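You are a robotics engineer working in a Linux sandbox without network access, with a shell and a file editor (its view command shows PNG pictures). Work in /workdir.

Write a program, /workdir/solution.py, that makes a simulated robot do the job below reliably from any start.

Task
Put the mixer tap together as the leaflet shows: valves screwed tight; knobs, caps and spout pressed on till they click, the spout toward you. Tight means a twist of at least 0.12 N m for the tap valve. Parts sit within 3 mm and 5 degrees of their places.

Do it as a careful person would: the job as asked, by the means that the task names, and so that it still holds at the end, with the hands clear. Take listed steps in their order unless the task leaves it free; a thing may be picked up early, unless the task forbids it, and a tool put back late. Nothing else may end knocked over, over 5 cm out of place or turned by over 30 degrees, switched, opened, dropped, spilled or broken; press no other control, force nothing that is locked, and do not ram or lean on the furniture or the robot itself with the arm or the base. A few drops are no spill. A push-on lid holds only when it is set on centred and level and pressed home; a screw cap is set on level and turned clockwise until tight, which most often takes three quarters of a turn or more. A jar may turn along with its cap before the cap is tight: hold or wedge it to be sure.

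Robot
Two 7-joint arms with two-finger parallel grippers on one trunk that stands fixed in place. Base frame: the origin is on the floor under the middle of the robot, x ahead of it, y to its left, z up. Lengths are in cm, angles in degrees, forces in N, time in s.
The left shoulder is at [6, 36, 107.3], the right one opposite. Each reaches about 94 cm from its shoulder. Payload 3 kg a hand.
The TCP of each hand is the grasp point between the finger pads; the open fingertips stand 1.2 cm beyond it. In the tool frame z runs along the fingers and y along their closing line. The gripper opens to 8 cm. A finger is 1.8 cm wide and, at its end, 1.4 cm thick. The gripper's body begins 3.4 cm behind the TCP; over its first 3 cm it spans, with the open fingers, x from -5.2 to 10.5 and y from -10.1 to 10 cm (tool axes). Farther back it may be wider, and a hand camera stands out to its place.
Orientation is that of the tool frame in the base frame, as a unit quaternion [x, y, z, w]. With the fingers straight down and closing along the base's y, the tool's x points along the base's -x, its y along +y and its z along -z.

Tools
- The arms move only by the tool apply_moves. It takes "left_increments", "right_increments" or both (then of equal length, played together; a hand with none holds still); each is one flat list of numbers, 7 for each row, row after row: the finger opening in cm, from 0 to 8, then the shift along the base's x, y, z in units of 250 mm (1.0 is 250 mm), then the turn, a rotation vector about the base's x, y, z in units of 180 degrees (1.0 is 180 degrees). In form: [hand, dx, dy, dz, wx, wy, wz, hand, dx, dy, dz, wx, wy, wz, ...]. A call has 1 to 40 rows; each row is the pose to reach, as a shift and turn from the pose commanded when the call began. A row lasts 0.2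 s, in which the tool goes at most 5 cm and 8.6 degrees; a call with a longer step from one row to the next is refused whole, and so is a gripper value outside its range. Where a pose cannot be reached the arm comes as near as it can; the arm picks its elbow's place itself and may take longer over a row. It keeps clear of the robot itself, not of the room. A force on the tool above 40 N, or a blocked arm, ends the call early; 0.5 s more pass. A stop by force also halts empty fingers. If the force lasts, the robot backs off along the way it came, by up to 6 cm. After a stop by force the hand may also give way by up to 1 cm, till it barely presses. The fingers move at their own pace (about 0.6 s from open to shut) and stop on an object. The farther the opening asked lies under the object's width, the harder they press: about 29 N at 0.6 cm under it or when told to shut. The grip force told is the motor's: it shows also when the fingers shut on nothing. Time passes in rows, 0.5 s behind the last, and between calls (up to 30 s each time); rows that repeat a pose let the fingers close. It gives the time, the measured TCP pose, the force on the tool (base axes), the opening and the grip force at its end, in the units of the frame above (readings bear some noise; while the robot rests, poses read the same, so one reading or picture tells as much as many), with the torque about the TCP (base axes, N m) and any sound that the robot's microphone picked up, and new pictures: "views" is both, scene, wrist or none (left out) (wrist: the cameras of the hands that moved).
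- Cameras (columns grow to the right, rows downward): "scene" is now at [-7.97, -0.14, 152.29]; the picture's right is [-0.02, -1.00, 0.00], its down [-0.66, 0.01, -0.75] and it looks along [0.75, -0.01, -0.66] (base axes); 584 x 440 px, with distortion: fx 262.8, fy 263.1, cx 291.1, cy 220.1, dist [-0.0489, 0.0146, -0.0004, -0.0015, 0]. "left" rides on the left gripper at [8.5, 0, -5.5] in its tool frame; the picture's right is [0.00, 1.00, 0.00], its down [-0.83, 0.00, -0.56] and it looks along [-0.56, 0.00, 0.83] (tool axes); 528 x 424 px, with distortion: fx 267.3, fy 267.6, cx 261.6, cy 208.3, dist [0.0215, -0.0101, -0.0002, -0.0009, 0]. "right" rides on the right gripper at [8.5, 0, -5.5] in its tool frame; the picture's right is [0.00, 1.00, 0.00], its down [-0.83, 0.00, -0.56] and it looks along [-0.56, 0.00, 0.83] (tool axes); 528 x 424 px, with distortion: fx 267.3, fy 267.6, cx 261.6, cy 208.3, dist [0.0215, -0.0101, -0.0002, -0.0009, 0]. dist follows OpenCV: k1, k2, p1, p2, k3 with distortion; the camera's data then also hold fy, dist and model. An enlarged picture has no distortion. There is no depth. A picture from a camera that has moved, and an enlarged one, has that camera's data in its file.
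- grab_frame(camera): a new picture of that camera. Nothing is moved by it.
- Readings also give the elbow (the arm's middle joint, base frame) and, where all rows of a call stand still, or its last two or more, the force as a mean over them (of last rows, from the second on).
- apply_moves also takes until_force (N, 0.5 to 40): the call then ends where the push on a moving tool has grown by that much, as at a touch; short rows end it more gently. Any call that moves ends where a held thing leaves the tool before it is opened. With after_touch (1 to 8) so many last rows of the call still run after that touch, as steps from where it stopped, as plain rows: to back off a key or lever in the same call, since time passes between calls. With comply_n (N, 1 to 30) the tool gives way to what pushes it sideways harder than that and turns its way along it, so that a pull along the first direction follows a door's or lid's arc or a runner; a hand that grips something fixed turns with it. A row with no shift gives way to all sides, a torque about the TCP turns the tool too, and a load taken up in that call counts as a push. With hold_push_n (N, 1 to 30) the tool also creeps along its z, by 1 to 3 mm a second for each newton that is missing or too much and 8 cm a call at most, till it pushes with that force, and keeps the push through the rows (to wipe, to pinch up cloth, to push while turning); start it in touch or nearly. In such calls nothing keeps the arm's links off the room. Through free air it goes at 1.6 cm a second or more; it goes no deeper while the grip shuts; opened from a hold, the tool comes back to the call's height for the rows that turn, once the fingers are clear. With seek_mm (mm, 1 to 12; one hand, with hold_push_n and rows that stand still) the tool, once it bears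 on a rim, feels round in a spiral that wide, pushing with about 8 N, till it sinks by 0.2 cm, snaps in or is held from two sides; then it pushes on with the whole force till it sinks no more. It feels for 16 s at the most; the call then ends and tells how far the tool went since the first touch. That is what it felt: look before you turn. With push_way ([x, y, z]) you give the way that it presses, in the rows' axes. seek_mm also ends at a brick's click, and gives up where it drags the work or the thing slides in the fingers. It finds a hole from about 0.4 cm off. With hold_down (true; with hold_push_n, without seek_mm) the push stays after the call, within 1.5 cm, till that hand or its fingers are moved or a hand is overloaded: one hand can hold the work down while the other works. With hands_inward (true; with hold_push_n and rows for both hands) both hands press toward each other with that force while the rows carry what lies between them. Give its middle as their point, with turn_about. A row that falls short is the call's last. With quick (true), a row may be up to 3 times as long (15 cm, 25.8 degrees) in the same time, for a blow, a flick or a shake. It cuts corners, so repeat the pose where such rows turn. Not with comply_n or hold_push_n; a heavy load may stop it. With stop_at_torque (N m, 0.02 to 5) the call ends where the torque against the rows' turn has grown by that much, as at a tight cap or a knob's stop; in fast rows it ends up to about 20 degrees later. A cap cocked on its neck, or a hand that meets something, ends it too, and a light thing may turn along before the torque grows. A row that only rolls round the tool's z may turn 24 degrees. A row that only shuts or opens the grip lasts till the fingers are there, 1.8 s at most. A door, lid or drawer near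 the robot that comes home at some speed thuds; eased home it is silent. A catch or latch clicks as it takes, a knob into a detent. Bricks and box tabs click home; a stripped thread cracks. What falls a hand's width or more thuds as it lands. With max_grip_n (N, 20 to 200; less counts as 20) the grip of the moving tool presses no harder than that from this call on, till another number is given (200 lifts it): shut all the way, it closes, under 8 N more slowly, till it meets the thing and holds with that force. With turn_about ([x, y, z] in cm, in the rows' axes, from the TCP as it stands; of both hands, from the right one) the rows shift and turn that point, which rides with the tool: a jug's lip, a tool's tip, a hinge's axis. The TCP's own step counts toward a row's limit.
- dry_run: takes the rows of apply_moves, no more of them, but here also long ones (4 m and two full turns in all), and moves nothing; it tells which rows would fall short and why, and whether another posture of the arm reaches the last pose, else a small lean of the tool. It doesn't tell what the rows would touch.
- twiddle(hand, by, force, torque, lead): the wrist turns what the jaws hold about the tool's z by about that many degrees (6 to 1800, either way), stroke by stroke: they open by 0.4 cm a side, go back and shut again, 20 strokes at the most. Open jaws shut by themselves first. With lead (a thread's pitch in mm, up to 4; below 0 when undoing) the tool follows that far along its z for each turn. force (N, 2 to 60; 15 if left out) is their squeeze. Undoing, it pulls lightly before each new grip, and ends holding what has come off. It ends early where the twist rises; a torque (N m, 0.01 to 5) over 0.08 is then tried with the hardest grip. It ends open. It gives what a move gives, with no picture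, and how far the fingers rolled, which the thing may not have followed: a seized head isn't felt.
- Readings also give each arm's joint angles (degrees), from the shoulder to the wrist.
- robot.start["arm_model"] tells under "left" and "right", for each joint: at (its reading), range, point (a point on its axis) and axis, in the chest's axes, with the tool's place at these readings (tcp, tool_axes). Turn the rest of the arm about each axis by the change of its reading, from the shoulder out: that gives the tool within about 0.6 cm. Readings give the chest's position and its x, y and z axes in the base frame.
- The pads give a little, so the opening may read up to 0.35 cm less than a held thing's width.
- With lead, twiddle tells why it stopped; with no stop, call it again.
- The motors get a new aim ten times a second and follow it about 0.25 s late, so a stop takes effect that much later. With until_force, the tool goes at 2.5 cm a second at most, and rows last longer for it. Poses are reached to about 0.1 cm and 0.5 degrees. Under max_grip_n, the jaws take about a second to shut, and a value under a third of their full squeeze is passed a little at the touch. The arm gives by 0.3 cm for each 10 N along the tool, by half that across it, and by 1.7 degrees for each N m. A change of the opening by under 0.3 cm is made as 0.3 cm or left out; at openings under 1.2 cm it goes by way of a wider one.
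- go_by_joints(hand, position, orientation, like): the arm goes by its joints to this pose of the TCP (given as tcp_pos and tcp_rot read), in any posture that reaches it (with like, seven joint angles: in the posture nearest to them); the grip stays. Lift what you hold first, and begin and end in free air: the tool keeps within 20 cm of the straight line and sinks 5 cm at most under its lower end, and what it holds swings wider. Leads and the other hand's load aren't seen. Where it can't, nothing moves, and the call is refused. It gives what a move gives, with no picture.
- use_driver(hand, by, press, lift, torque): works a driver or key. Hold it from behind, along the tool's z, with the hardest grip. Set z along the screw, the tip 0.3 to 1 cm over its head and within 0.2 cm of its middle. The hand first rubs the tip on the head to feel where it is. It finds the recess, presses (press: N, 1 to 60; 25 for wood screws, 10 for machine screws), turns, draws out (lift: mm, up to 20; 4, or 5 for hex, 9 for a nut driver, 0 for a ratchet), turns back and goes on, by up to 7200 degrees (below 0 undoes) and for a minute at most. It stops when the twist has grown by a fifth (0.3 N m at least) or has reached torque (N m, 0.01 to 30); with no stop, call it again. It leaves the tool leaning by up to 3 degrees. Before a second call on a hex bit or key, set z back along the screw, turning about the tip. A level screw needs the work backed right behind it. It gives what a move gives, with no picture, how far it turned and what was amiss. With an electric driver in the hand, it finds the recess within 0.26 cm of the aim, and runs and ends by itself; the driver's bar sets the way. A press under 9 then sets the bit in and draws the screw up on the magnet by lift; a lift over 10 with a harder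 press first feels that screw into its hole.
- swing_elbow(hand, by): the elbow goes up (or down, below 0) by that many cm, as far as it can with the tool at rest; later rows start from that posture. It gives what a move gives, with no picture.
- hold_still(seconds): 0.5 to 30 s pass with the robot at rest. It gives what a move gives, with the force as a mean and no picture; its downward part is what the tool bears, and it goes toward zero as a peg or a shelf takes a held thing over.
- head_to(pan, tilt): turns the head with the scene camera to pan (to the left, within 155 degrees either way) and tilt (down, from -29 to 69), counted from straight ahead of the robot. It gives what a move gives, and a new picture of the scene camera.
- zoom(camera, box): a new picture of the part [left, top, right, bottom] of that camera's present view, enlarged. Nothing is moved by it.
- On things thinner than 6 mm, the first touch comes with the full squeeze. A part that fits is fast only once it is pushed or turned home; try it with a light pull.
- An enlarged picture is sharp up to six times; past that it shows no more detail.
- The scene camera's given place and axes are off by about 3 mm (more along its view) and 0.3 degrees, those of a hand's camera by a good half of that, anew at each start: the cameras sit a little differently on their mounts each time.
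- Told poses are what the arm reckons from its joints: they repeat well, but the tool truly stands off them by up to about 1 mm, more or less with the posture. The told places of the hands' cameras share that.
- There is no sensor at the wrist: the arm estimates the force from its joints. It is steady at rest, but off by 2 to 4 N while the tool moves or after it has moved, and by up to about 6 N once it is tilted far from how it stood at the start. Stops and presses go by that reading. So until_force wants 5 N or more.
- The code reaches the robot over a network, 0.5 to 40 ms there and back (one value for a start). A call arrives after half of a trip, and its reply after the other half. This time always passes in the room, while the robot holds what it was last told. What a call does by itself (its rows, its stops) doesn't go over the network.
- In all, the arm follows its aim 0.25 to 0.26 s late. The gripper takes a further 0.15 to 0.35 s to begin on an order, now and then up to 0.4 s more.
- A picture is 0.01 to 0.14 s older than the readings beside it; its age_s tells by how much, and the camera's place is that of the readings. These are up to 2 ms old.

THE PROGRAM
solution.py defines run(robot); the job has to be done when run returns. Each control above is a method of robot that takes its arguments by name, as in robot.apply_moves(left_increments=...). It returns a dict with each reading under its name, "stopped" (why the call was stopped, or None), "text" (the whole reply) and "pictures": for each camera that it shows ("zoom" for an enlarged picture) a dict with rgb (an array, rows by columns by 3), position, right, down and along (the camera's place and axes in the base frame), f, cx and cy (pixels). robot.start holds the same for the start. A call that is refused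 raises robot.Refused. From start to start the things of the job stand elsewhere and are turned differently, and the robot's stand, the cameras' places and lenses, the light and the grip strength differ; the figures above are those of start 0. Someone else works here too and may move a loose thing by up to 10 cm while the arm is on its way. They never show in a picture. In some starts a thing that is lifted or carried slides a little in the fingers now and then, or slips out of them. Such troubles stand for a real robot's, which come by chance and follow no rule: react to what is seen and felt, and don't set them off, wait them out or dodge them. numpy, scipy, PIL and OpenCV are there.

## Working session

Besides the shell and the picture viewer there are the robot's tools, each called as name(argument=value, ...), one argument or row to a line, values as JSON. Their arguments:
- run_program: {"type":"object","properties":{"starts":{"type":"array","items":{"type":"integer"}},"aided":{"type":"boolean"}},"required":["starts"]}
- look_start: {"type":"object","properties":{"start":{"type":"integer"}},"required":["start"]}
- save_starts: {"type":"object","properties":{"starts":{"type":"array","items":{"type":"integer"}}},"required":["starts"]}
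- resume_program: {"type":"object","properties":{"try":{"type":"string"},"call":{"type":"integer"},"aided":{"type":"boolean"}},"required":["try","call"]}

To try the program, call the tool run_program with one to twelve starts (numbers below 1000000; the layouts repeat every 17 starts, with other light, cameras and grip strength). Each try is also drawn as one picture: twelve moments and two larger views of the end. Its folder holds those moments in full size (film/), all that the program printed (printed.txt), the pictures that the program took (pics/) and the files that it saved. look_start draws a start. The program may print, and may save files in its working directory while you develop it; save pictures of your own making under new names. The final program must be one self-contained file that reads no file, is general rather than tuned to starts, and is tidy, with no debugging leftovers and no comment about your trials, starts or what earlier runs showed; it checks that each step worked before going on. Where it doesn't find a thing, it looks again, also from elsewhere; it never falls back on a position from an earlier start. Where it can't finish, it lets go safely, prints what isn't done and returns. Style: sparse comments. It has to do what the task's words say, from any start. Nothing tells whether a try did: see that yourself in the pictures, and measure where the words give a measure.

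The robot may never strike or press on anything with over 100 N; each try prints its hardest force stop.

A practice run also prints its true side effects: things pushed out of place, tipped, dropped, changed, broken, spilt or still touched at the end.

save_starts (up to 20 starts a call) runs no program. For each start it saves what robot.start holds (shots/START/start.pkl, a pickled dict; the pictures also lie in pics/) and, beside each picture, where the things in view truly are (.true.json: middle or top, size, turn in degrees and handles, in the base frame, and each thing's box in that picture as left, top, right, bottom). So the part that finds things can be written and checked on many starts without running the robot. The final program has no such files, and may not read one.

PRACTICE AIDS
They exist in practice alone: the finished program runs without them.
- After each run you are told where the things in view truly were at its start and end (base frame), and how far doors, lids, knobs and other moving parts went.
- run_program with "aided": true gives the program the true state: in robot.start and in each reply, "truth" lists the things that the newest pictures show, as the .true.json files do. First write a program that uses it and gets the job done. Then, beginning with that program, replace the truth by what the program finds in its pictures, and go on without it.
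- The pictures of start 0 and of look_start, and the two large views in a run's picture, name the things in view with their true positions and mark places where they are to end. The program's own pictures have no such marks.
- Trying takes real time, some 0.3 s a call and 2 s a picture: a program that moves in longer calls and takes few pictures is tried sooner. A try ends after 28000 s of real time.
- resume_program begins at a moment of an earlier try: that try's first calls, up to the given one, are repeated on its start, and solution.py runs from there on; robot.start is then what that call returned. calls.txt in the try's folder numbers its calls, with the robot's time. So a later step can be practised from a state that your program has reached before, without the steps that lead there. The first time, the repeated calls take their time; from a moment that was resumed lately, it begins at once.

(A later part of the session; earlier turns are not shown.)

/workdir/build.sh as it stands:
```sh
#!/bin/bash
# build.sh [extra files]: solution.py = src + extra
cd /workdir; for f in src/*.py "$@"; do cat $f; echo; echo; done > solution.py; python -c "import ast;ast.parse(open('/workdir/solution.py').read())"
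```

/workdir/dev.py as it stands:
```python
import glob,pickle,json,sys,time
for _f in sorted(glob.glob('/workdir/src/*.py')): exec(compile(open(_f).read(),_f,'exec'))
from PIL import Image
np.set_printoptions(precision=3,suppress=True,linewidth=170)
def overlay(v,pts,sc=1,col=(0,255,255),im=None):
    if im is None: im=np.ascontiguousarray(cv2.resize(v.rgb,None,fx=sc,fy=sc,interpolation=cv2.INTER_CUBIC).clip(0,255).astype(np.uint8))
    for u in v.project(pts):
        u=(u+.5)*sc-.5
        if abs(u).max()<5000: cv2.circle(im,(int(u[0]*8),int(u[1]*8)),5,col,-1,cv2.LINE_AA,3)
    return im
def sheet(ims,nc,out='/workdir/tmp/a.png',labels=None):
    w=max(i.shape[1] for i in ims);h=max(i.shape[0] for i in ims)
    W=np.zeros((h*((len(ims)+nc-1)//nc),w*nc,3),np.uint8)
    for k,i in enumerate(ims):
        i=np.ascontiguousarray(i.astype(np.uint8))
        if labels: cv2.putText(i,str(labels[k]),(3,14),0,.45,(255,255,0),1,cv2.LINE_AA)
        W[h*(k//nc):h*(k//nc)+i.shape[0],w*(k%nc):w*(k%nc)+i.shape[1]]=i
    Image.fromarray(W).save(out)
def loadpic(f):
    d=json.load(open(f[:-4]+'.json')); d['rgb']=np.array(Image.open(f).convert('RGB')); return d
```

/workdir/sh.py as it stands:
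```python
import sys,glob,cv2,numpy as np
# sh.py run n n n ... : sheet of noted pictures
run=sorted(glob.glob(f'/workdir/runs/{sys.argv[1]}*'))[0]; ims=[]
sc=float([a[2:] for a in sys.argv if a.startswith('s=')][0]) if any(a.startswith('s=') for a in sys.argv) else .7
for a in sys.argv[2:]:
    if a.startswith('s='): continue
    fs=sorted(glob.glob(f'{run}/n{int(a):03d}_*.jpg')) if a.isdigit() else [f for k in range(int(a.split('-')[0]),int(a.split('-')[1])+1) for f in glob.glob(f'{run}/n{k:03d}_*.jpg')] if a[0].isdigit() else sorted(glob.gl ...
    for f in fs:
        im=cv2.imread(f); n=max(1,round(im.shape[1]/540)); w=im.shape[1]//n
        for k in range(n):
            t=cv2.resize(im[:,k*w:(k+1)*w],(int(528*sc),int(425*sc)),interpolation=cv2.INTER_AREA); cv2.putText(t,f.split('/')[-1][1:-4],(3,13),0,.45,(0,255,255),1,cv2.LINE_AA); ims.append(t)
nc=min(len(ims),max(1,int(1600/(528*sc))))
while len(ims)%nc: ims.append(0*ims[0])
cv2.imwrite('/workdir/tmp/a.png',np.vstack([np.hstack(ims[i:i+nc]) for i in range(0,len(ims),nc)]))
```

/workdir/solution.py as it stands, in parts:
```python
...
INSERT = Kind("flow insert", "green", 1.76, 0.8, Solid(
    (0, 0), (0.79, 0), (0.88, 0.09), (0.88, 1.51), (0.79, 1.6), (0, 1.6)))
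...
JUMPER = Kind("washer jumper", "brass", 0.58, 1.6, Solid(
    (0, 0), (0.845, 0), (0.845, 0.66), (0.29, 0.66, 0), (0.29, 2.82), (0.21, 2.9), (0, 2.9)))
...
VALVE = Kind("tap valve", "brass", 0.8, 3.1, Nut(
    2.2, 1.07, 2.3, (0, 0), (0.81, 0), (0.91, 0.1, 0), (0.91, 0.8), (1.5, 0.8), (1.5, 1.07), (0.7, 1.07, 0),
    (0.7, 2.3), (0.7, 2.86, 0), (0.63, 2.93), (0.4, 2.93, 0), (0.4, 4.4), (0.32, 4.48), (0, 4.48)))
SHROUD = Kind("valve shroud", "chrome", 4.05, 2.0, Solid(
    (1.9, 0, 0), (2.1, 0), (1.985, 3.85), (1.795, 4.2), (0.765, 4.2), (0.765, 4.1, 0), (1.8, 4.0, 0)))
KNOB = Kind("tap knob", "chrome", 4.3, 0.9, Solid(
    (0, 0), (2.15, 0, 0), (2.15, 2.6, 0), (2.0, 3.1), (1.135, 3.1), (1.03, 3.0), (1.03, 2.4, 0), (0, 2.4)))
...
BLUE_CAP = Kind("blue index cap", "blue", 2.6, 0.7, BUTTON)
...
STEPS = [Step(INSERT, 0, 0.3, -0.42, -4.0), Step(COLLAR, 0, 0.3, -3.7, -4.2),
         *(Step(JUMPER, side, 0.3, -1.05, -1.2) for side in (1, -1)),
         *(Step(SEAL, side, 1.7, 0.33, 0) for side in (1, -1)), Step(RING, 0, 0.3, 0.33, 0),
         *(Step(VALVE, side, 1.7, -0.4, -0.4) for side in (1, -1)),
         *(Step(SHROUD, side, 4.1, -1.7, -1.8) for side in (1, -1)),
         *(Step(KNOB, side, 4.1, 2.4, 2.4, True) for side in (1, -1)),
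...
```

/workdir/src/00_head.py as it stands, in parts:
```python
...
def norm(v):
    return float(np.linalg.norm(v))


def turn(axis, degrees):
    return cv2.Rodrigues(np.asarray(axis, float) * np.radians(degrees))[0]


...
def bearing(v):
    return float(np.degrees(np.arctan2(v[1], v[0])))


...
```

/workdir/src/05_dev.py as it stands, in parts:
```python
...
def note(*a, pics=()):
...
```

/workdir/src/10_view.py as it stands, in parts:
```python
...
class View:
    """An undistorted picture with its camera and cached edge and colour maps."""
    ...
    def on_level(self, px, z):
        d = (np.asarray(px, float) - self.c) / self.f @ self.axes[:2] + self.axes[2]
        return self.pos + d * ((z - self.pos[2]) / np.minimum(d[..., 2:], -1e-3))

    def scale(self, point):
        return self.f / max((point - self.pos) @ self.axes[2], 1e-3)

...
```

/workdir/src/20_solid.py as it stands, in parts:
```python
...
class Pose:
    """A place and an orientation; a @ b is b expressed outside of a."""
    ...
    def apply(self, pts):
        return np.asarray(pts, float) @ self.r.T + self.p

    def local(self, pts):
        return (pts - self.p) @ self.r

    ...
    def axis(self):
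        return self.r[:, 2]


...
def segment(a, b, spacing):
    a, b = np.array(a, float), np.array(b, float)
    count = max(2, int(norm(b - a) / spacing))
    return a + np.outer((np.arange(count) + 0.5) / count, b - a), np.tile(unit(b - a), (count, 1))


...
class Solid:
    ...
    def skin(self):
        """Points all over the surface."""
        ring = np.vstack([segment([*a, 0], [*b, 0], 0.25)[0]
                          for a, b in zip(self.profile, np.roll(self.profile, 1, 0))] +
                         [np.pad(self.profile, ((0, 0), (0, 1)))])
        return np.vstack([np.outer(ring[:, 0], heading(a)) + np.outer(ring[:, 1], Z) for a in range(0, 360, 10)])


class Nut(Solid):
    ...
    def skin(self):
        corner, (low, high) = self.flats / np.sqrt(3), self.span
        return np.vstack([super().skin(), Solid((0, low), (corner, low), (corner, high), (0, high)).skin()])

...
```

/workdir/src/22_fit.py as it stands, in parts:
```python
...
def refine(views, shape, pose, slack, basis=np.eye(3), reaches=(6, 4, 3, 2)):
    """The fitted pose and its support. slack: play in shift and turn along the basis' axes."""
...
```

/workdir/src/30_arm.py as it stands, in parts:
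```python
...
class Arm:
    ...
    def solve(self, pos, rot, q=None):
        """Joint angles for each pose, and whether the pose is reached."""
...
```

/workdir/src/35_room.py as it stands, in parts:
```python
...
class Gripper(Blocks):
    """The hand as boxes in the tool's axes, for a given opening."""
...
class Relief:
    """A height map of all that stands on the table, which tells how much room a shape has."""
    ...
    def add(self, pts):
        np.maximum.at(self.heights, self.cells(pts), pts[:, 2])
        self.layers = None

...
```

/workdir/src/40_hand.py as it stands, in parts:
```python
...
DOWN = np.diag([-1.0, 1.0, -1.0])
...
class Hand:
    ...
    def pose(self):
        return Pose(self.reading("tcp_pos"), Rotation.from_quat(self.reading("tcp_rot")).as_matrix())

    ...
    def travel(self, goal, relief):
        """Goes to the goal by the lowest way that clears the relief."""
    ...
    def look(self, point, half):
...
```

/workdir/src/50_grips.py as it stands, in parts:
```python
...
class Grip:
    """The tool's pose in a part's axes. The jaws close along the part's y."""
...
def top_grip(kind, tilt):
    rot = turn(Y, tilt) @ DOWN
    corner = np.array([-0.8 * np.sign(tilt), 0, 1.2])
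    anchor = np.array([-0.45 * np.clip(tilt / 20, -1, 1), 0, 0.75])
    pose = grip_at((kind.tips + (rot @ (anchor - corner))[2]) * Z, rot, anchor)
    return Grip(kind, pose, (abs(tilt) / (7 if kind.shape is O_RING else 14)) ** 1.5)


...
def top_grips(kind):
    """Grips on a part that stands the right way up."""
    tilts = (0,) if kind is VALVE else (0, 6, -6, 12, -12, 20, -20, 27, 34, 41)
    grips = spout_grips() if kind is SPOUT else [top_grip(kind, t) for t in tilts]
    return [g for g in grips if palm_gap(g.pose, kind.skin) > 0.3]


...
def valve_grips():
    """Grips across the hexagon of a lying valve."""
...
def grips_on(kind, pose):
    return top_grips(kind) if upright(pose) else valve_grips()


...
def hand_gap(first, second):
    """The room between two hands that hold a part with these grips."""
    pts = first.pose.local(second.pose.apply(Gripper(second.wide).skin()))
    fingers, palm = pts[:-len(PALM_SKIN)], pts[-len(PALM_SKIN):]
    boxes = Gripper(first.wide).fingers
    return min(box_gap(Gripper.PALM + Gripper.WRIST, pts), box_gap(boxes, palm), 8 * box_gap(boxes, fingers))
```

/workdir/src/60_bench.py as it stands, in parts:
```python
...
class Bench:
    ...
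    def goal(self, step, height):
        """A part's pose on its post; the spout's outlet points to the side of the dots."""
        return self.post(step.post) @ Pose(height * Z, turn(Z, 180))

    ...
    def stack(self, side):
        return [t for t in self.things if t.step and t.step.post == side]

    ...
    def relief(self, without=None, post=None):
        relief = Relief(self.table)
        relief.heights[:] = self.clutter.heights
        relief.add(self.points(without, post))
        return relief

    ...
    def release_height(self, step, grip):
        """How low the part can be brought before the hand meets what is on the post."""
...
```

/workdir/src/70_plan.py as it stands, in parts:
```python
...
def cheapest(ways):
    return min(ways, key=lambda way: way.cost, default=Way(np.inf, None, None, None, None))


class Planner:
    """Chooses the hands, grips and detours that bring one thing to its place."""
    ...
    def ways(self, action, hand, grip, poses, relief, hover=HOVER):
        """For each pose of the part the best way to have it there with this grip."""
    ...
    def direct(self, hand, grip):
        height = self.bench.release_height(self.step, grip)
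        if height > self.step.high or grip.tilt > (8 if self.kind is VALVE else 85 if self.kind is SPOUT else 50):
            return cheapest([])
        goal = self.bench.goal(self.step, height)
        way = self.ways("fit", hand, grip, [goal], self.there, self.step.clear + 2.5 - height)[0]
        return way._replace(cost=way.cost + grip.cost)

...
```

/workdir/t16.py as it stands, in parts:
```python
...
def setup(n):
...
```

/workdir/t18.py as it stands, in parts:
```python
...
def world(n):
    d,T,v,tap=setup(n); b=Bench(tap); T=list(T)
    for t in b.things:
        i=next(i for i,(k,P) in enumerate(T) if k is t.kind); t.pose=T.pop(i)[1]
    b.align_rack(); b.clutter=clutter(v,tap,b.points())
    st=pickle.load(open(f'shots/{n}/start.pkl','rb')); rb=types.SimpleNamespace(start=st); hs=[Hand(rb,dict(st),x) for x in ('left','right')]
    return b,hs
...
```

```bash
cd /workdir && cat > tmp/q.py <<'E'
from t18 import *
import dev; dev.note=lambda *a,**k:None
def dbg(n,i):
    b,hs=world(n)
    for s in STEPS[:i]:
        if s.kind is STEPS[i].kind: continue
        t=next(t for t in b.things if t.kind is s.kind and t.loose); t.step=s; t.pose=b.goal(s,s.home)
    s=STEPS[i]
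    for t in [t for t in b.things if t.kind is s.kind]:
        p=Planner(b,hs,s,t); print(n,s.kind.name,'at',t.pose.p,'tap',b.tap.local(t.pose.p),t.pose.axis)
        for h in hs:
            print('  take',h.name,[f'{g.tilt:.0f}:{p.ways(0,h,g,[t.pose],p.here)[0].cost:.0f}' for g in grips_on(t.kind,t.pose)])
    for h in hs: print('  fit',h.name,[f'{g.tilt:.0f}:{b.release_height(s,g):.2f}:{p.direct(h,g).cost:.0f}' for g in top_grips(t.kind)])
dbg(0,8); dbg(1,8); dbg(2,14); dbg(5,12); dbg(7,3); dbg(3,13); dbg(0,1)
g2=top_grips(VALVE)[0]
for g in valve_grips(): print(round(g.tilt),round(g.width,2),[round(hand_gap(g,Grip(VALVE,Pose(0*Z,turn(Z,a))@g2.pose)),2) for a in (0,90,180,270)])
E
python tmp/q.py
```

```text
0 tap valve at [62.433 -6.45  75.78 ] tap [-13.34  -11.418   1.78 ] [ 0.741  0.6   -0.302]
  take left ['90:265', '99:187', '108:40', '120:1', '132:118', '90:3', '99:1', '108:0', '120:0', '132:118']
  take right ['90:265', '99:187', '108:41', '120:2', '132:122', '90:3', '99:1', '108:0', '120:0', '132:118']
0 tap valve at [69.639 -2.171 75.78 ] tap [-6.15  -7.114  1.78 ] [ 0.116 -0.946 -0.302]
  take left ['90:inf', '99:329', '108:331', '120:345', '132:358', '90:inf', '99:319', '108:324', '120:339', '132:358']
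  take right ['90:309', '99:319', '108:324', '120:339', '132:358', '90:309', '99:319', '108:327', '120:345', '132:365']
  fit left ['0:-0.10:1']
  fit right ['0:-0.10:0']
1 tap valve at [74.437 13.013 75.78 ] tap [12.24   1.867  1.78 ] [-0.95   0.083 -0.302]
  take left ['90:284', '99:187', '108:142', '120:128', '132:401', '90:175', '99:157', '108:143', '120:294', '132:401']
  take right ['90:285', '99:inf', '108:inf', '120:inf', '132:inf', '90:175', '99:inf', '108:inf', '120:inf', '132:inf']
1 tap valve at [59.419 33.293 75.78 ] tap [-12.741   5.443   1.78 ] [-0.719  0.625 -0.302]
  take left ['90:1', '99:0', '108:0', '120:0', '132:118', '90:7', '99:7', '108:7', '120:47', '132:225']
  take right ['90:inf', '99:inf', '108:inf', '120:inf', '132:inf', '90:inf', '99:inf', '108:inf', '120:inf', '132:inf']
  fit left ['0:-0.10:0']
  fit right ['0:-0.10:0']
2 blue index cap at [87.7 -5.4 74. ] tap [ 11.498 -15.233   0.   ] [0. 0. 1.]
  take left ['0:inf', '6:inf', '6:inf', '12:inf', '12:inf', '20:inf', '20:inf', '27:inf', '34:inf', '41:inf']
  take right ['0:inf', '6:inf', '6:inf', '12:inf', '12:inf', '20:inf', '20:inf', '27:inf', '34:188', '41:271']
  fit left ['0:5.25:0', '6:5.25:0', '6:5.25:0', '12:5.25:1', '12:5.25:1', '20:5.25:2', '20:5.25:2', '27:5.25:3', '34:5.25:4', '41:5.25:5']
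  fit right ['0:5.25:2', '6:5.25:1', '6:5.25:0', '12:5.25:1', '12:5.25:1', '20:5.25:2', '20:5.25:2', '27:5.25:3', '34:5.25:4', '41:5.25:5']
5 tap knob at [83.1 10.6 74. ] tap [6.896 5.69  0.   ] [0. 0. 1.]
  take left ['0:inf', '6:309', '6:331', '12:263', '12:206', '20:296', '20:251', '27:358', '34:400', '41:400']
  take right ['0:inf', '6:inf', '6:inf', '12:inf', '12:inf', '20:inf', '20:inf', '27:inf', '34:inf', '41:inf']
5 tap knob at [58.9 45.6 74. ] tap [-17.328  40.673   0.   ] [0. 0. 1.]
  take left ['0:1', '6:2', '6:1', '12:2', '12:0', '20:1', '20:0', '27:1', '34:0', '41:0']
  take right ['0:inf', '6:inf', '6:inf', '12:inf', '12:inf', '20:inf', '20:inf', '27:inf', '34:inf', '41:inf']
  fit left ['0:2.60:3', '6:2.60:1', '6:2.60:0', '12:2.60:1', '12:2.60:1', '20:2.60:2', '20:2.60:2', '27:2.60:3', '34:2.60:4', '41:2.60:6']
  fit right ['0:2.60:0', '6:2.60:0', '6:2.60:0', '12:2.60:1', '12:2.60:1', '20:2.60:2', '20:2.60:2', '27:2.60:3', '34:2.60:4', '41:2.60:5']
7 washer jumper at [61.6 33.2 74. ] tap [-14.501  28.192   0.   ] [0. 0. 1.]
  take left ['0:0', '6:0', '6:0', '12:0', '12:0', '20:0', '20:0', '27:0', '34:0', '41:0']
  take right ['0:inf', '6:inf', '6:inf', '12:inf', '12:inf', '20:inf', '20:inf', '27:inf', '34:inf', '41:4']
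7 washer jumper at [84.4 -1.4 74. ] tap [ 8.396 -6.344  0.   ] [0. 0. 1.]
  take left ['0:inf', '6:inf', '6:inf', '12:inf', '12:inf', '20:inf', '20:inf', '27:183', '34:215', '41:305']
  take right ['0:inf', '6:inf', '6:inf', '12:inf', '12:inf', '20:inf', '20:inf', '27:196', '34:264', '41:305']
  fit left ['0:-1.00:2', '6:-1.00:1', '6:-1.00:0', '12:-1.00:1', '12:-1.00:1', '20:-1.00:2', '20:-1.00:2', '27:-1.00:3', '34:-1.00:4', '41:-1.00:6']
  fit right ['0:-1.00:0', '6:-1.00:1', '6:-1.00:0', '12:-1.00:1', '12:-1.00:1', '20:-1.00:2', '20:-1.00:2', '27:-1.00:3', '34:-1.00:4', '41:-1.00:5']
3 red index cap at [84.1 -1.3 74. ] tap [-4.673 18.958 -0.   ] [0. 0. 1.]
  take left ['0:inf', '6:inf', '6:inf', '12:inf', '12:inf', '20:inf', '20:inf', '27:207', '34:276', '41:336']
  take right ['0:inf', '6:inf', '6:inf', '12:inf', '12:inf', '20:inf', '20:inf', '27:124', '34:241', '41:336']
  fit left ['0:5.25:0', '6:5.25:1', '6:5.25:0', '12:5.25:1', '12:5.25:1', '20:5.25:2', '20:5.25:2', '27:5.25:3', '34:5.25:4', '41:5.25:5']
  fit right ['0:5.25:0', '6:5.25:0', '6:5.25:0', '12:5.25:1', '12:5.25:1', '20:5.25:2', '20:5.25:2', '27:5.25:3', '34:5.25:4', '41:5.25:5']
0 spout collar at [64.7  3.5 74. ] tap [-11.108  -1.46    0.   ] [0. 0. 1.]
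  take left ['0:1', '6:1', '6:1', '12:1', '12:1', '20:1', '20:1', '27:1', '34:2', '41:2']
  take right ['0:1', '6:1', '6:1', '12:1', '12:1', '20:1', '20:1', '27:1', '34:2', '41:2']
  fit left ['0:-4.00:14', '6:-4.00:14', '6:-4.00:14', '12:-4.00:15', '12:-4.00:15', '20:-4.00:16', '20:-4.00:16', '27:-4.00:17', '34:-4.00:18', '41:-4.00:19']
  fit right ['0:-4.00:inf', '6:-4.00:15', '6:-4.00:14', '12:-4.00:15', '12:-4.00:15', '20:-4.00:16', '20:-4.00:16', '27:-4.00:17', '34:-4.00:18', '41:-4.00:19']
90 2.54 [0.0, 0.0, 0.0, 0.0]
99 2.54 [0.0, 0.0, 0.0, 0.0]
108 2.54 [0.0, 0.0, 0.0, 0.0]
120 2.54 [0.0, 0.0, 0.0, 0.0]
132 2.54 [0.0, 0.17, 0.0, 0.17]
90 2.54 [0.92, 0.42, 0.96, 0.42]
99 2.54 [0.0, 1.02, 0.0, 1.02]
108 2.54 [0.0, 1.76, 0.0, 1.76]
120 2.54 [0.0, 2.0, 0.0, 2.0]
132 2.54 [0.0, 2.24, 0.0, 2.24]
```

```bash
cd /workdir
cat > tmp/q.py <<'E'
from t18 import *
import dev; dev.note=lambda *a,**k:None
for n in [int(a) for a in sys.argv[1:]]:
    b,hs=world(n)
    for t in b.things:
        s=next(s for s in STEPS if s.kind is t.kind); p=Planner(b,hs,s,t)
        w=cheapest(p.ways(0,h,g,[t.pose],p.here)[0] for h in hs for g in grips_on(t.kind,t.pose))
        if w.cost>10:
            l=b.tap.local(t.middle); near=min((norm((o.middle-t.middle)[:2]),o.kind.name) for o in b.things if o is not t)
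            print(n,t.kind.name,f'cost {w.cost:.0f} tap {l[:2].round(1)} yaw {bearing(b.tap.r[:,0]):.0f} dist',[round(norm((t.middle-h.arm.shoulder)[:2]),1) for h in hs],'axis',round(bearing(t.pose.axis@b.tap.r)) if t.kind is VALVE else '','near',round(near[0],1),near[1],flush=True)
E
export OMP_NUM_THREADS=1 OPENBLAS_NUM_THREADS=1; (python tmp/q.py 0 1 2 3 4 5 6 7 8 > tmp/o1 2>&1 & python tmp/q.py 9 10 11 12 13 14 15 16 > tmp/o2 2>&1; wait); cat tmp/o1 tmp/o2
```

```text
0 tap valve cost 297 tap [-5.9 -9.2] yaw -0 dist [75.5, 71.3] axis -83 near 5.9 tap valve
1 tap valve cost 128 tap [10.6  0.5] yaw -45 dist [70.1, 82.6] axis -140 near 12.2 valve shroud
2 spout ring cost 14 tap [ -2.1 -30.5] yaw -0 dist [88.6, 69.8] axis  near 4.9 swan-neck spout
2 tap valve cost 224 tap [ -3.2 -17.8] yaw -0 dist [80.1, 72.6] axis -13 near 9.2 valve shroud
3 spout ring cost 14 tap [ 10.9 -29.3] yaw -90 dist [60.8, 35.5] axis  near 5.0 swan-neck spout
3 tap valve cost 161 tap [ 13.  -18.9] yaw -90 dist [68.2, 43.7] axis 67 near 6.4 blue index cap
4 tap valve cost 149 tap [-8.2 -2.4] yaw -0 dist [70.1, 72.8] axis 134 near 11.9 tap knob
5 tap valve cost 211 tap [-10.5  -7. ] yaw -0 dist [70.8, 68.6] axis 102 near 6.9 washer jumper
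5 tap knob cost 132 tap [6.9 5.7] yaw -0 dist [81.2, 90.1] axis  near 16.3 flow insert
6 spout ring cost 14 tap [  4.6 -30.2] yaw -0 dist [96.7, 75.2] axis  near 4.9 swan-neck spout
7 washer jumper cost 183 tap [ 8.4 -6.3] yaw -0 dist [86.8, 85.7] axis  near 8.0 blue index cap
7 tap valve cost 236 tap [-15.3  39.5] yaw -0 dist [55.4, 97.4] axis -41 near 11.3 washer jumper
9 spout ring cost 41 tap [  5.6 -31.7] yaw 0 dist [105.0, 75.8] axis  near 5.0 swan-neck spout
9 tap valve cost 251 tap [-12.  29.] yaw 0 dist [59.3, 83.5] axis -35 near 7.8 tap knob
9 tap valve cost 233 tap [-7.  6.] yaw 0 dist [72.1, 73.2] axis 32 near 9.3 blue index cap
9 tap knob cost 42 tap [10.2  0.8] yaw 0 dist [89.8, 86.4] axis  near 17.3 valve shroud
10 tap valve cost 400 tap [ 12.4 -15.4] yaw -45 dist [66.5, 67.4] axis 124 near 6.4 washer jumper
10 blue index cap cost 46 tap [-13.7 -33.5] yaw -45 dist [38.8, 49.4] axis  near 17.4 valve seal
11 spout ring cost 13 tap [ -4.  -27.8] yaw -0 dist [88.4, 67.2] axis  near 4.9 valve seal
11 valve shroud cost 167 tap [7.  0.5] yaw -0 dist [82.8, 87.4] axis  near 7.2 blue index cap
11 blue index cap cost 196 tap [ 9.3 -6.3] yaw -0 dist [87.7, 86.5] axis  near 7.2 valve shroud
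12 flow insert cost 42 tap [12.8 -7.7] yaw -1 dist [87.6, 93.2] axis  near 11.7 valve shroud
12 spout ring cost 13 tap [  3.1 -30.2] yaw -1 dist [89.1, 75.6] axis  near 4.9 swan-neck spout
12 tap valve cost 163 tap [ 8.2 30.9] yaw -1 dist [79.1, 113.3] axis 160 near 12.5 tap knob
12 tap valve cost 118 tap [-12.8  -5.9] yaw -1 dist [63.1, 72.7] axis -83 near 9.4 blue index cap
13 tap valve cost 201 tap [-11.8  -7.1] yaw -45 dist [46.7, 74.9] axis -99 near 8.1 tap valve
14 tap valve cost 133 tap [-10.3  -2.5] yaw -45 dist [50.2, 79.1] axis -128 near 6.9 washer jumper
15 tap valve cost 251 tap [ 8.5 -5.1] yaw -45 dist [74.9, 78.6] axis 85 near 9.1 valve shroud
15 tap valve cost 233 tap [-6.8 -7. ] yaw -45 dist [60.0, 74.4] axis 24 near 9.4 valve shroud
```

```bash
cd /workdir && cat > tmp/q.py <<'E'
from t18 import *
import dev; dev.note=lambda *a,**k:None
cases=[(5,KNOB,(6.9,5.7)),(7,JUMPER,(8.4,-6.3)),(9,KNOB,(10.2,.8)),(11,SHROUD,(7,.5)),(11,BLUE_CAP,(9.3,-6.3)),(12,INSERT,(12.8,-7.7))]
for n,k,xy in cases[int(sys.argv[1])::2]:
    b,hs=world(n); t=min(b.things,key=lambda t:norm(b.tap.local(t.middle)[:2]-xy)); rel=b.relief(t); print(n,k.name)
    for off in (0,1.5,3):
      res=[]
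      if off+k.width/2>3.8: continue
      for h in hs:
        h.arm.low[3]=34
        L=[];P=[]
        for tips in (k.tips,k.shape.top-.7):
          for tilt in (0,4,8,12,16,20,24,28,33,38,45,-4,-8,-12,-16,-20):
            kk=types.SimpleNamespace(**k.__dict__); kk.tips=tips; g=top_grip(kk,tilt).pose
            for yaw in range(0,360,8):
              for sg in ((1,-1) if off else (1,)):
                P.append(t.pose@Pose(0*Z,turn(Z,yaw))@(g+sg*off*Y)); L.append((h.name,tips,tilt,yaw,sg*off))
        pos=np.array([p.p for p in P]); rot=np.array([p.r for p in P])
        ok=np.flatnonzero(np.linalg.norm(pos-20.7*rot[:,:,2]-h.arm.shoulder,axis=1)<82)
        if not len(ok): continue
        room=rel.room(pos[ok],rot[ok],Gripper(k.width+1+2*off).skin()); o=np.argsort(-room)[:600]; ok=ok[o]; room=room[o]
        q,re=h.arm.solve(pos[ok],rot[ok])
        res+=[(round(float(r),2),*L[i],round(qq[3])) for r,i,qq in zip(room[re],ok[re],q[re])]
      print('   off',off,sorted(res,key=lambda r:(-r[0],-r[-1]))[:3],flush=True)
E
export OMP_NUM_THREADS=1 OPENBLAS_NUM_THREADS=1; (python tmp/q.py 0 > tmp/o1 2>&1 & python tmp/q.py 1 > tmp/o2 2>&1; wait); cat tmp/o1 tmp/o2; python -c "
import pickle;s=pickle.load(open('shots/1/start.pkl','rb'));print(s['arm_model']['left']['range'])"; ls runs
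```

```text
5 tap knob
   off 0 [(0.0, 'left', np.float64(2.4000000000000004), 16, 200, 0, 58), (0.0, 'left', np.float64(2.4000000000000004), -12, 8, 0, 56), (0.0, 'left', np.float64(2.4000000000000004), -12, 16, 0, 54)]
   off 1.5 [(0.5, 'left', np.float64(2.4000000000000004), 8, 184, 1.5, 43), (0.25, 'left', np.float64(2.4000000000000004), -12, 0, -1.5, 54), (0.25, 'left', np.float64(2.4000000000000004), 12, 184, 1.5, 53)]
9 tap knob
   off 0 [(0.75, 'right', np.float64(2.4000000000000004), 24, 192, 0, 39), (0.75, 'right', np.float64(2.4000000000000004), 24, 184, 0, 35), (0.5, 'right', np.float64(2.4000000000000004), 24, 200, 0, 40)]
   off 1.5 [(0.75, 'right', np.float64(2.4000000000000004), 24, 184, 1.5, 42), (0.75, 'right', np.float64(2.4000000000000004), 24, 192, 1.5, 42), (0.75, 'right', np.float64(2.4000000000000004), 24, 200, 1.5, 41)]
11 blue index cap
   off 0 [(-0.59, 'right', np.float64(0.8), 28, 184, 0, 39), (-0.59, 'right', np.float64(0.8), 28, 176, 0, 34), (-0.61, 'right', np.float64(0.8), 28, 192, 0, 43)]
   off 1.5 [(-0.23, 'right', np.float64(0.8), 24, 192, 1.5, 35), (-0.23, 'right', np.float64(0.8), 24, 184, 1.5, 35), (-0.25, 'right', 0.72, 24, 192, 1.5, 35)]
7 washer jumper
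   off 0 [(-0.13, 'right', np.float64(2.2), 20, 192, 0, 34), (-0.35, 'right', np.float64(2.2), 24, 192, 0, 46), (-0.35, 'right', np.float64(2.2), 24, 184, 0, 43)]
   off 1.5 [(-0.13, 'right', np.float64(2.2), 20, 192, 1.5, 39), (-0.13, 'right', np.float64(2.2), 20, 184, 1.5, 39), (-0.13, 'right', np.float64(2.2), 20, 176, 1.5, 37)]
   off 3 [(0.25, 'right', np.float64(2.2), 24, 208, 3, 44), (0.25, 'left', np.float64(2.2), 28, 152, -3, 42), (0.25, 'right', np.float64(2.2), 20, 192, 3, 42)]
11 valve shroud
   off 0 [(0.0, 'left', np.float64(3.5), 12, 152, 0, 48), (0.0, 'left', np.float64(3.5), -12, 336, 0, 48), (0.0, 'left', np.float64(3.5), 12, 144, 0, 47)]
   off 1.5 [(0.5, 'left', np.float64(3.5), 8, 160, -1.5, 34), (0.25, 'left', np.float64(3.5), -16, 344, 1.5, 56), (0.25, 'left', np.float64(3.5), -12, 344, 1.5, 49)]
12 flow insert
   off 0 [(0.5, 'left', 0.8, 38, 144, 0, 45), (0.5, 'left', np.float64(0.9000000000000001), 38, 144, 0, 45), (0.5, 'left', np.float64(0.9000000000000001), 33, 152, 0, 41)]
   off 1.5 [(0.75, 'left', np.float64(0.9000000000000001), 38, 152, -1.5, 45), (0.75, 'left', 0.8, 38, 152, -1.5, 44), (0.5, 'left', np.float64(0.9000000000000001), 38, 160, -1.5, 48)]
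[[-164.0, 164.0], [-99.0, 99.0], [-164.0, 164.0], [6.0, 174.0], [-164.0, 164.0], [-33.0, 179.0], [-209.0, 119.0]]
002_start0
003_start0
004_start0
005_start0
006_start0
007_start0
008_start0
008_start1
008_start2
008_start3
008_start4
008_start5
008_start6
008_start7
008_start8
009_start10
009_start11
009_start12
009_start13
009_start14
009_start15
009_start16
009_start9
010_start14
011_start1
012_start1
013_start1
014_start1
015_start1
016_start1
017_start1
018_start1
019_start1
020_start1
021_start1
022_start1
023_start1
024_start3
```

```bash
cd /workdir && cat > x5.py <<'E'
def run(robot):
    rd=dict(robot.start); L,R=[Hand(robot,rd,n) for n in ('left','right')]; rel=Relief(74); rel.add(np.array([[90,0,76.]]))
    def boxes(T,B):
        P=[]
        for lo,hi in np.array(B,float):
            for ax in range(3):
                for c in itertools.product((0,1),(0,1)):
                    a=np.where(np.insert(c,ax,0),hi,lo); b=np.where(np.insert(c,ax,1),hi,lo); P.append(segment(a,b,.2)[0])
        return T.apply(np.vstack(P))
    L.travel(Pose([45,22,112],turn(X,-56)@turn(Z,-90)@DOWN),rel)
    for yaw,t in ((0,0),(-90,0),(-90,-50),(90,0)):
        R.travel(Pose([45,-12,112],turn(Z,yaw)@turn(Y,t)@DOWN),rel)
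        v=L.look(R.pose.apply([0,0,-5]),11); note('hand',yaw,pics=[(v,),(v,boxes(R.pose,Gripper.PALM))])
E
./build.sh x5.py
```

```text
(no output)
```

run_program(
  starts=[11],
  aided=true,
)

```text
start 11: the program ran to its end; ended at 32 s after 12 calls; force stops 0; side effects: none; picture: runs/025_start11/film.png
truly, at the start (base frame, cm): valve seal middle [62.0, -24.4, 76.4], turned -171.0 degrees; valve seal middle [67.0, -23.6, 76.4], turned -171.0 degrees; spout ring middle [71.9, -22.9, 76.4], turned -171.0 degrees; spout collar middle [61.6, -7.5, 74.6], turned -95.0 degrees; flow insert middle [68.4, -10.4, 74.8], turned -55.0 degrees; washer jumper middle [62.8, 15.6, 75.4], turned 13.0 degrees; valve shroud middle [87.8, 20.1, 76.1], turned 152.0 degrees; washer jumper middle [67.4, 8.6, 75.4], turned 75.0 degrees; valve shroud middle [83.0, 5.4, 76.1], turned -69.0 degrees; tap valve middle [61.8, 32.4, 75.1], turned -79.0 degrees; tap knob middle [78.6, 24.6, 75.5], turned -176.0 degrees; red index cap middle [63.5, 20.2, 74.8], turned 68.0 degrees; tap valve middle [61.6, 4.4, 75.1], turned -38.0 degrees; tap knob middle [71.8, 35.1, 75.5], turned -140.0 degrees; blue index cap middle [85.3, -1.4, 74.8], turned -44.0 degrees; swan-neck spout middle [81.1, -21.5, 83.1], turned 99.0 degrees
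truly, at the end (base frame, cm): valve seal middle [62.0, -24.4, 76.4], turned -171.0 degrees; valve seal middle [67.0, -23.6, 76.4], turned -171.0 degrees; spout ring middle [71.9, -22.9, 76.4], turned -171.0 degrees; spout collar middle [61.6, -7.5, 74.6], turned -95.0 degrees; flow insert middle [68.4, -10.4, 74.8], turned -55.0 degrees; washer jumper middle [62.8, 15.6, 75.4], turned 13.0 degrees; valve shroud middle [87.8, 20.1, 76.1], turned 152.0 degrees; washer jumper middle [67.4, 8.6, 75.4], turned 75.0 degrees; valve shroud middle [83.0, 5.4, 76.1], turned -69.0 degrees; tap valve middle [61.8, 32.4, 75.1], turned -79.0 degrees; tap knob middle [78.6, 24.6, 75.5], turned -176.0 degrees; red index cap middle [63.5, 20.2, 74.8], turned 68.0 degrees; tap valve middle [61.6, 4.4, 75.1], turned -38.0 degrees; tap knob middle [71.8, 35.1, 75.5], turned -140.0 degrees; blue index cap middle [85.3, -1.4, 74.8], turned -44.0 degrees; swan-neck spout middle [81.1, -21.5, 83.1], turned 99.0 degrees
1 hand 0
2 hand -90
3 hand -90
4 hand 90
```

```bash
cd /workdir && python sh.py 025 1-4 s=.75
```

```text
(no output)
```

View /workdir/tmp/a.png

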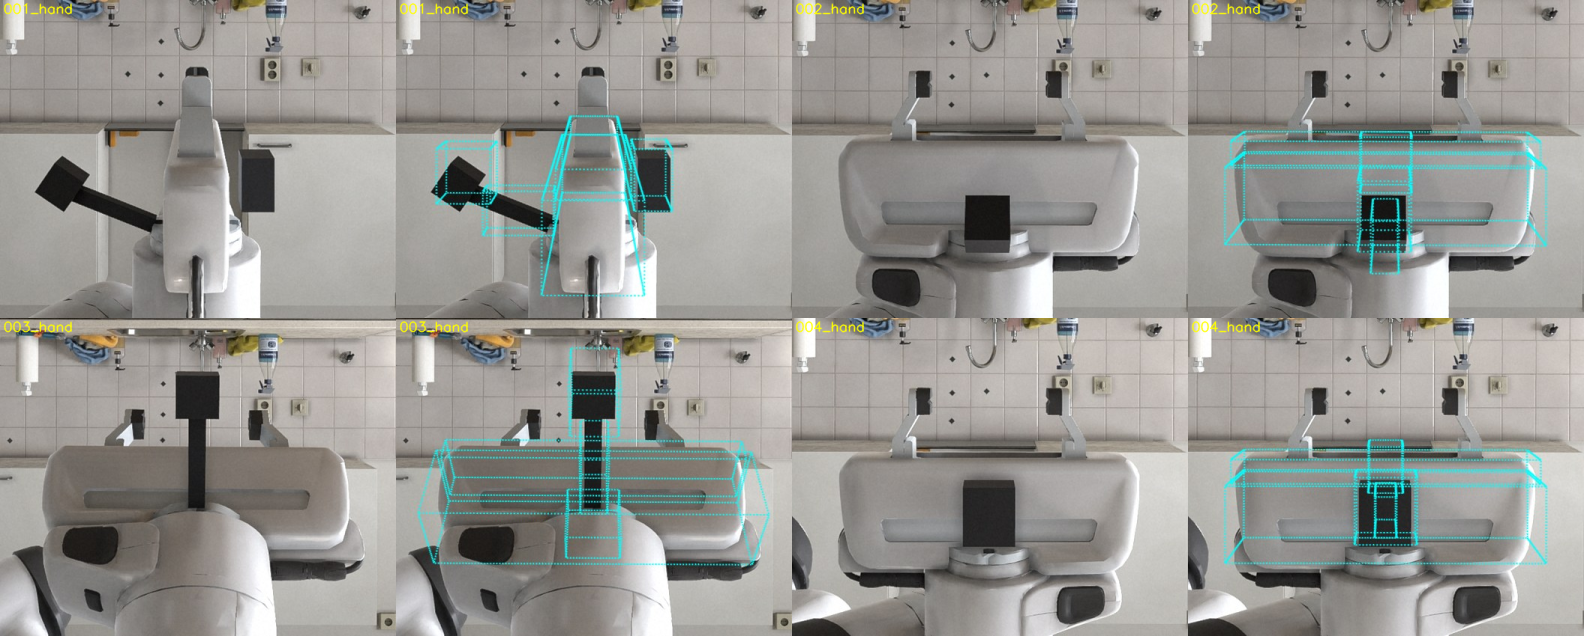

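```bash
cd /workdir && cat > tmp/q.py <<'E'
from t16 import *
import os
fs=sorted(glob.glob('runs/017_start1/pics/*.png')); print(len(fs),fs[:3])
d,T,v,tap=setup(1); print(tap.p,bearing(tap.r[:,0]))
def stad(r,h,L=7.6):
    a=np.radians(np.arange(0,181,4)); e=np.stack([r*np.cos(a),L+r*np.sin(a),h+0*a],1)
    return np.vstack([e,e*[1,-1,1]]+[segment([s*r,-L,h],[s*r,L,h],.15)[0] for s in (1,-1)])
def rect(a,b,h): return np.vstack([segment([s*a,-b,h],[s*a,b,h],.15)[0] for s in (1,-1)]+[segment([-a,s*b,h],[a,s*b,h],.15)[0] for s in (1,-1)])
ims=[]
for f in fs:
    w=View(loadpic(f)); 
    c=w.on_level(w.size/2,80); sc=w.scale(c)
    if 30<sc<48 and abs(abs(tap.local(c)[1])-7)<5 and abs(tap.local(c)[0])<4 and len(ims)<6:
        s,t2=refine([w],TAP,tap,[.3,.3,0.01,0,0,0]); im=overlay(w,t2.apply(stad(2.5,5.6))); overlay(w,t2.apply(stad(2.5,3)),col=(255,0,255),im=im); overlay(w,t2.apply(rect(4.7,11.4,3)),col=(0,255,0),im=im); ims.append(im)
sheet(ims,3)
E
python tmp/q.py
```

```text
66 ['runs/017_start1/pics/000_left.png', 'runs/017_start1/pics/000_right.png', 'runs/017_start1/pics/000_scene.png']
[64.504 20.406 74.   ] -45.33323396541841
```

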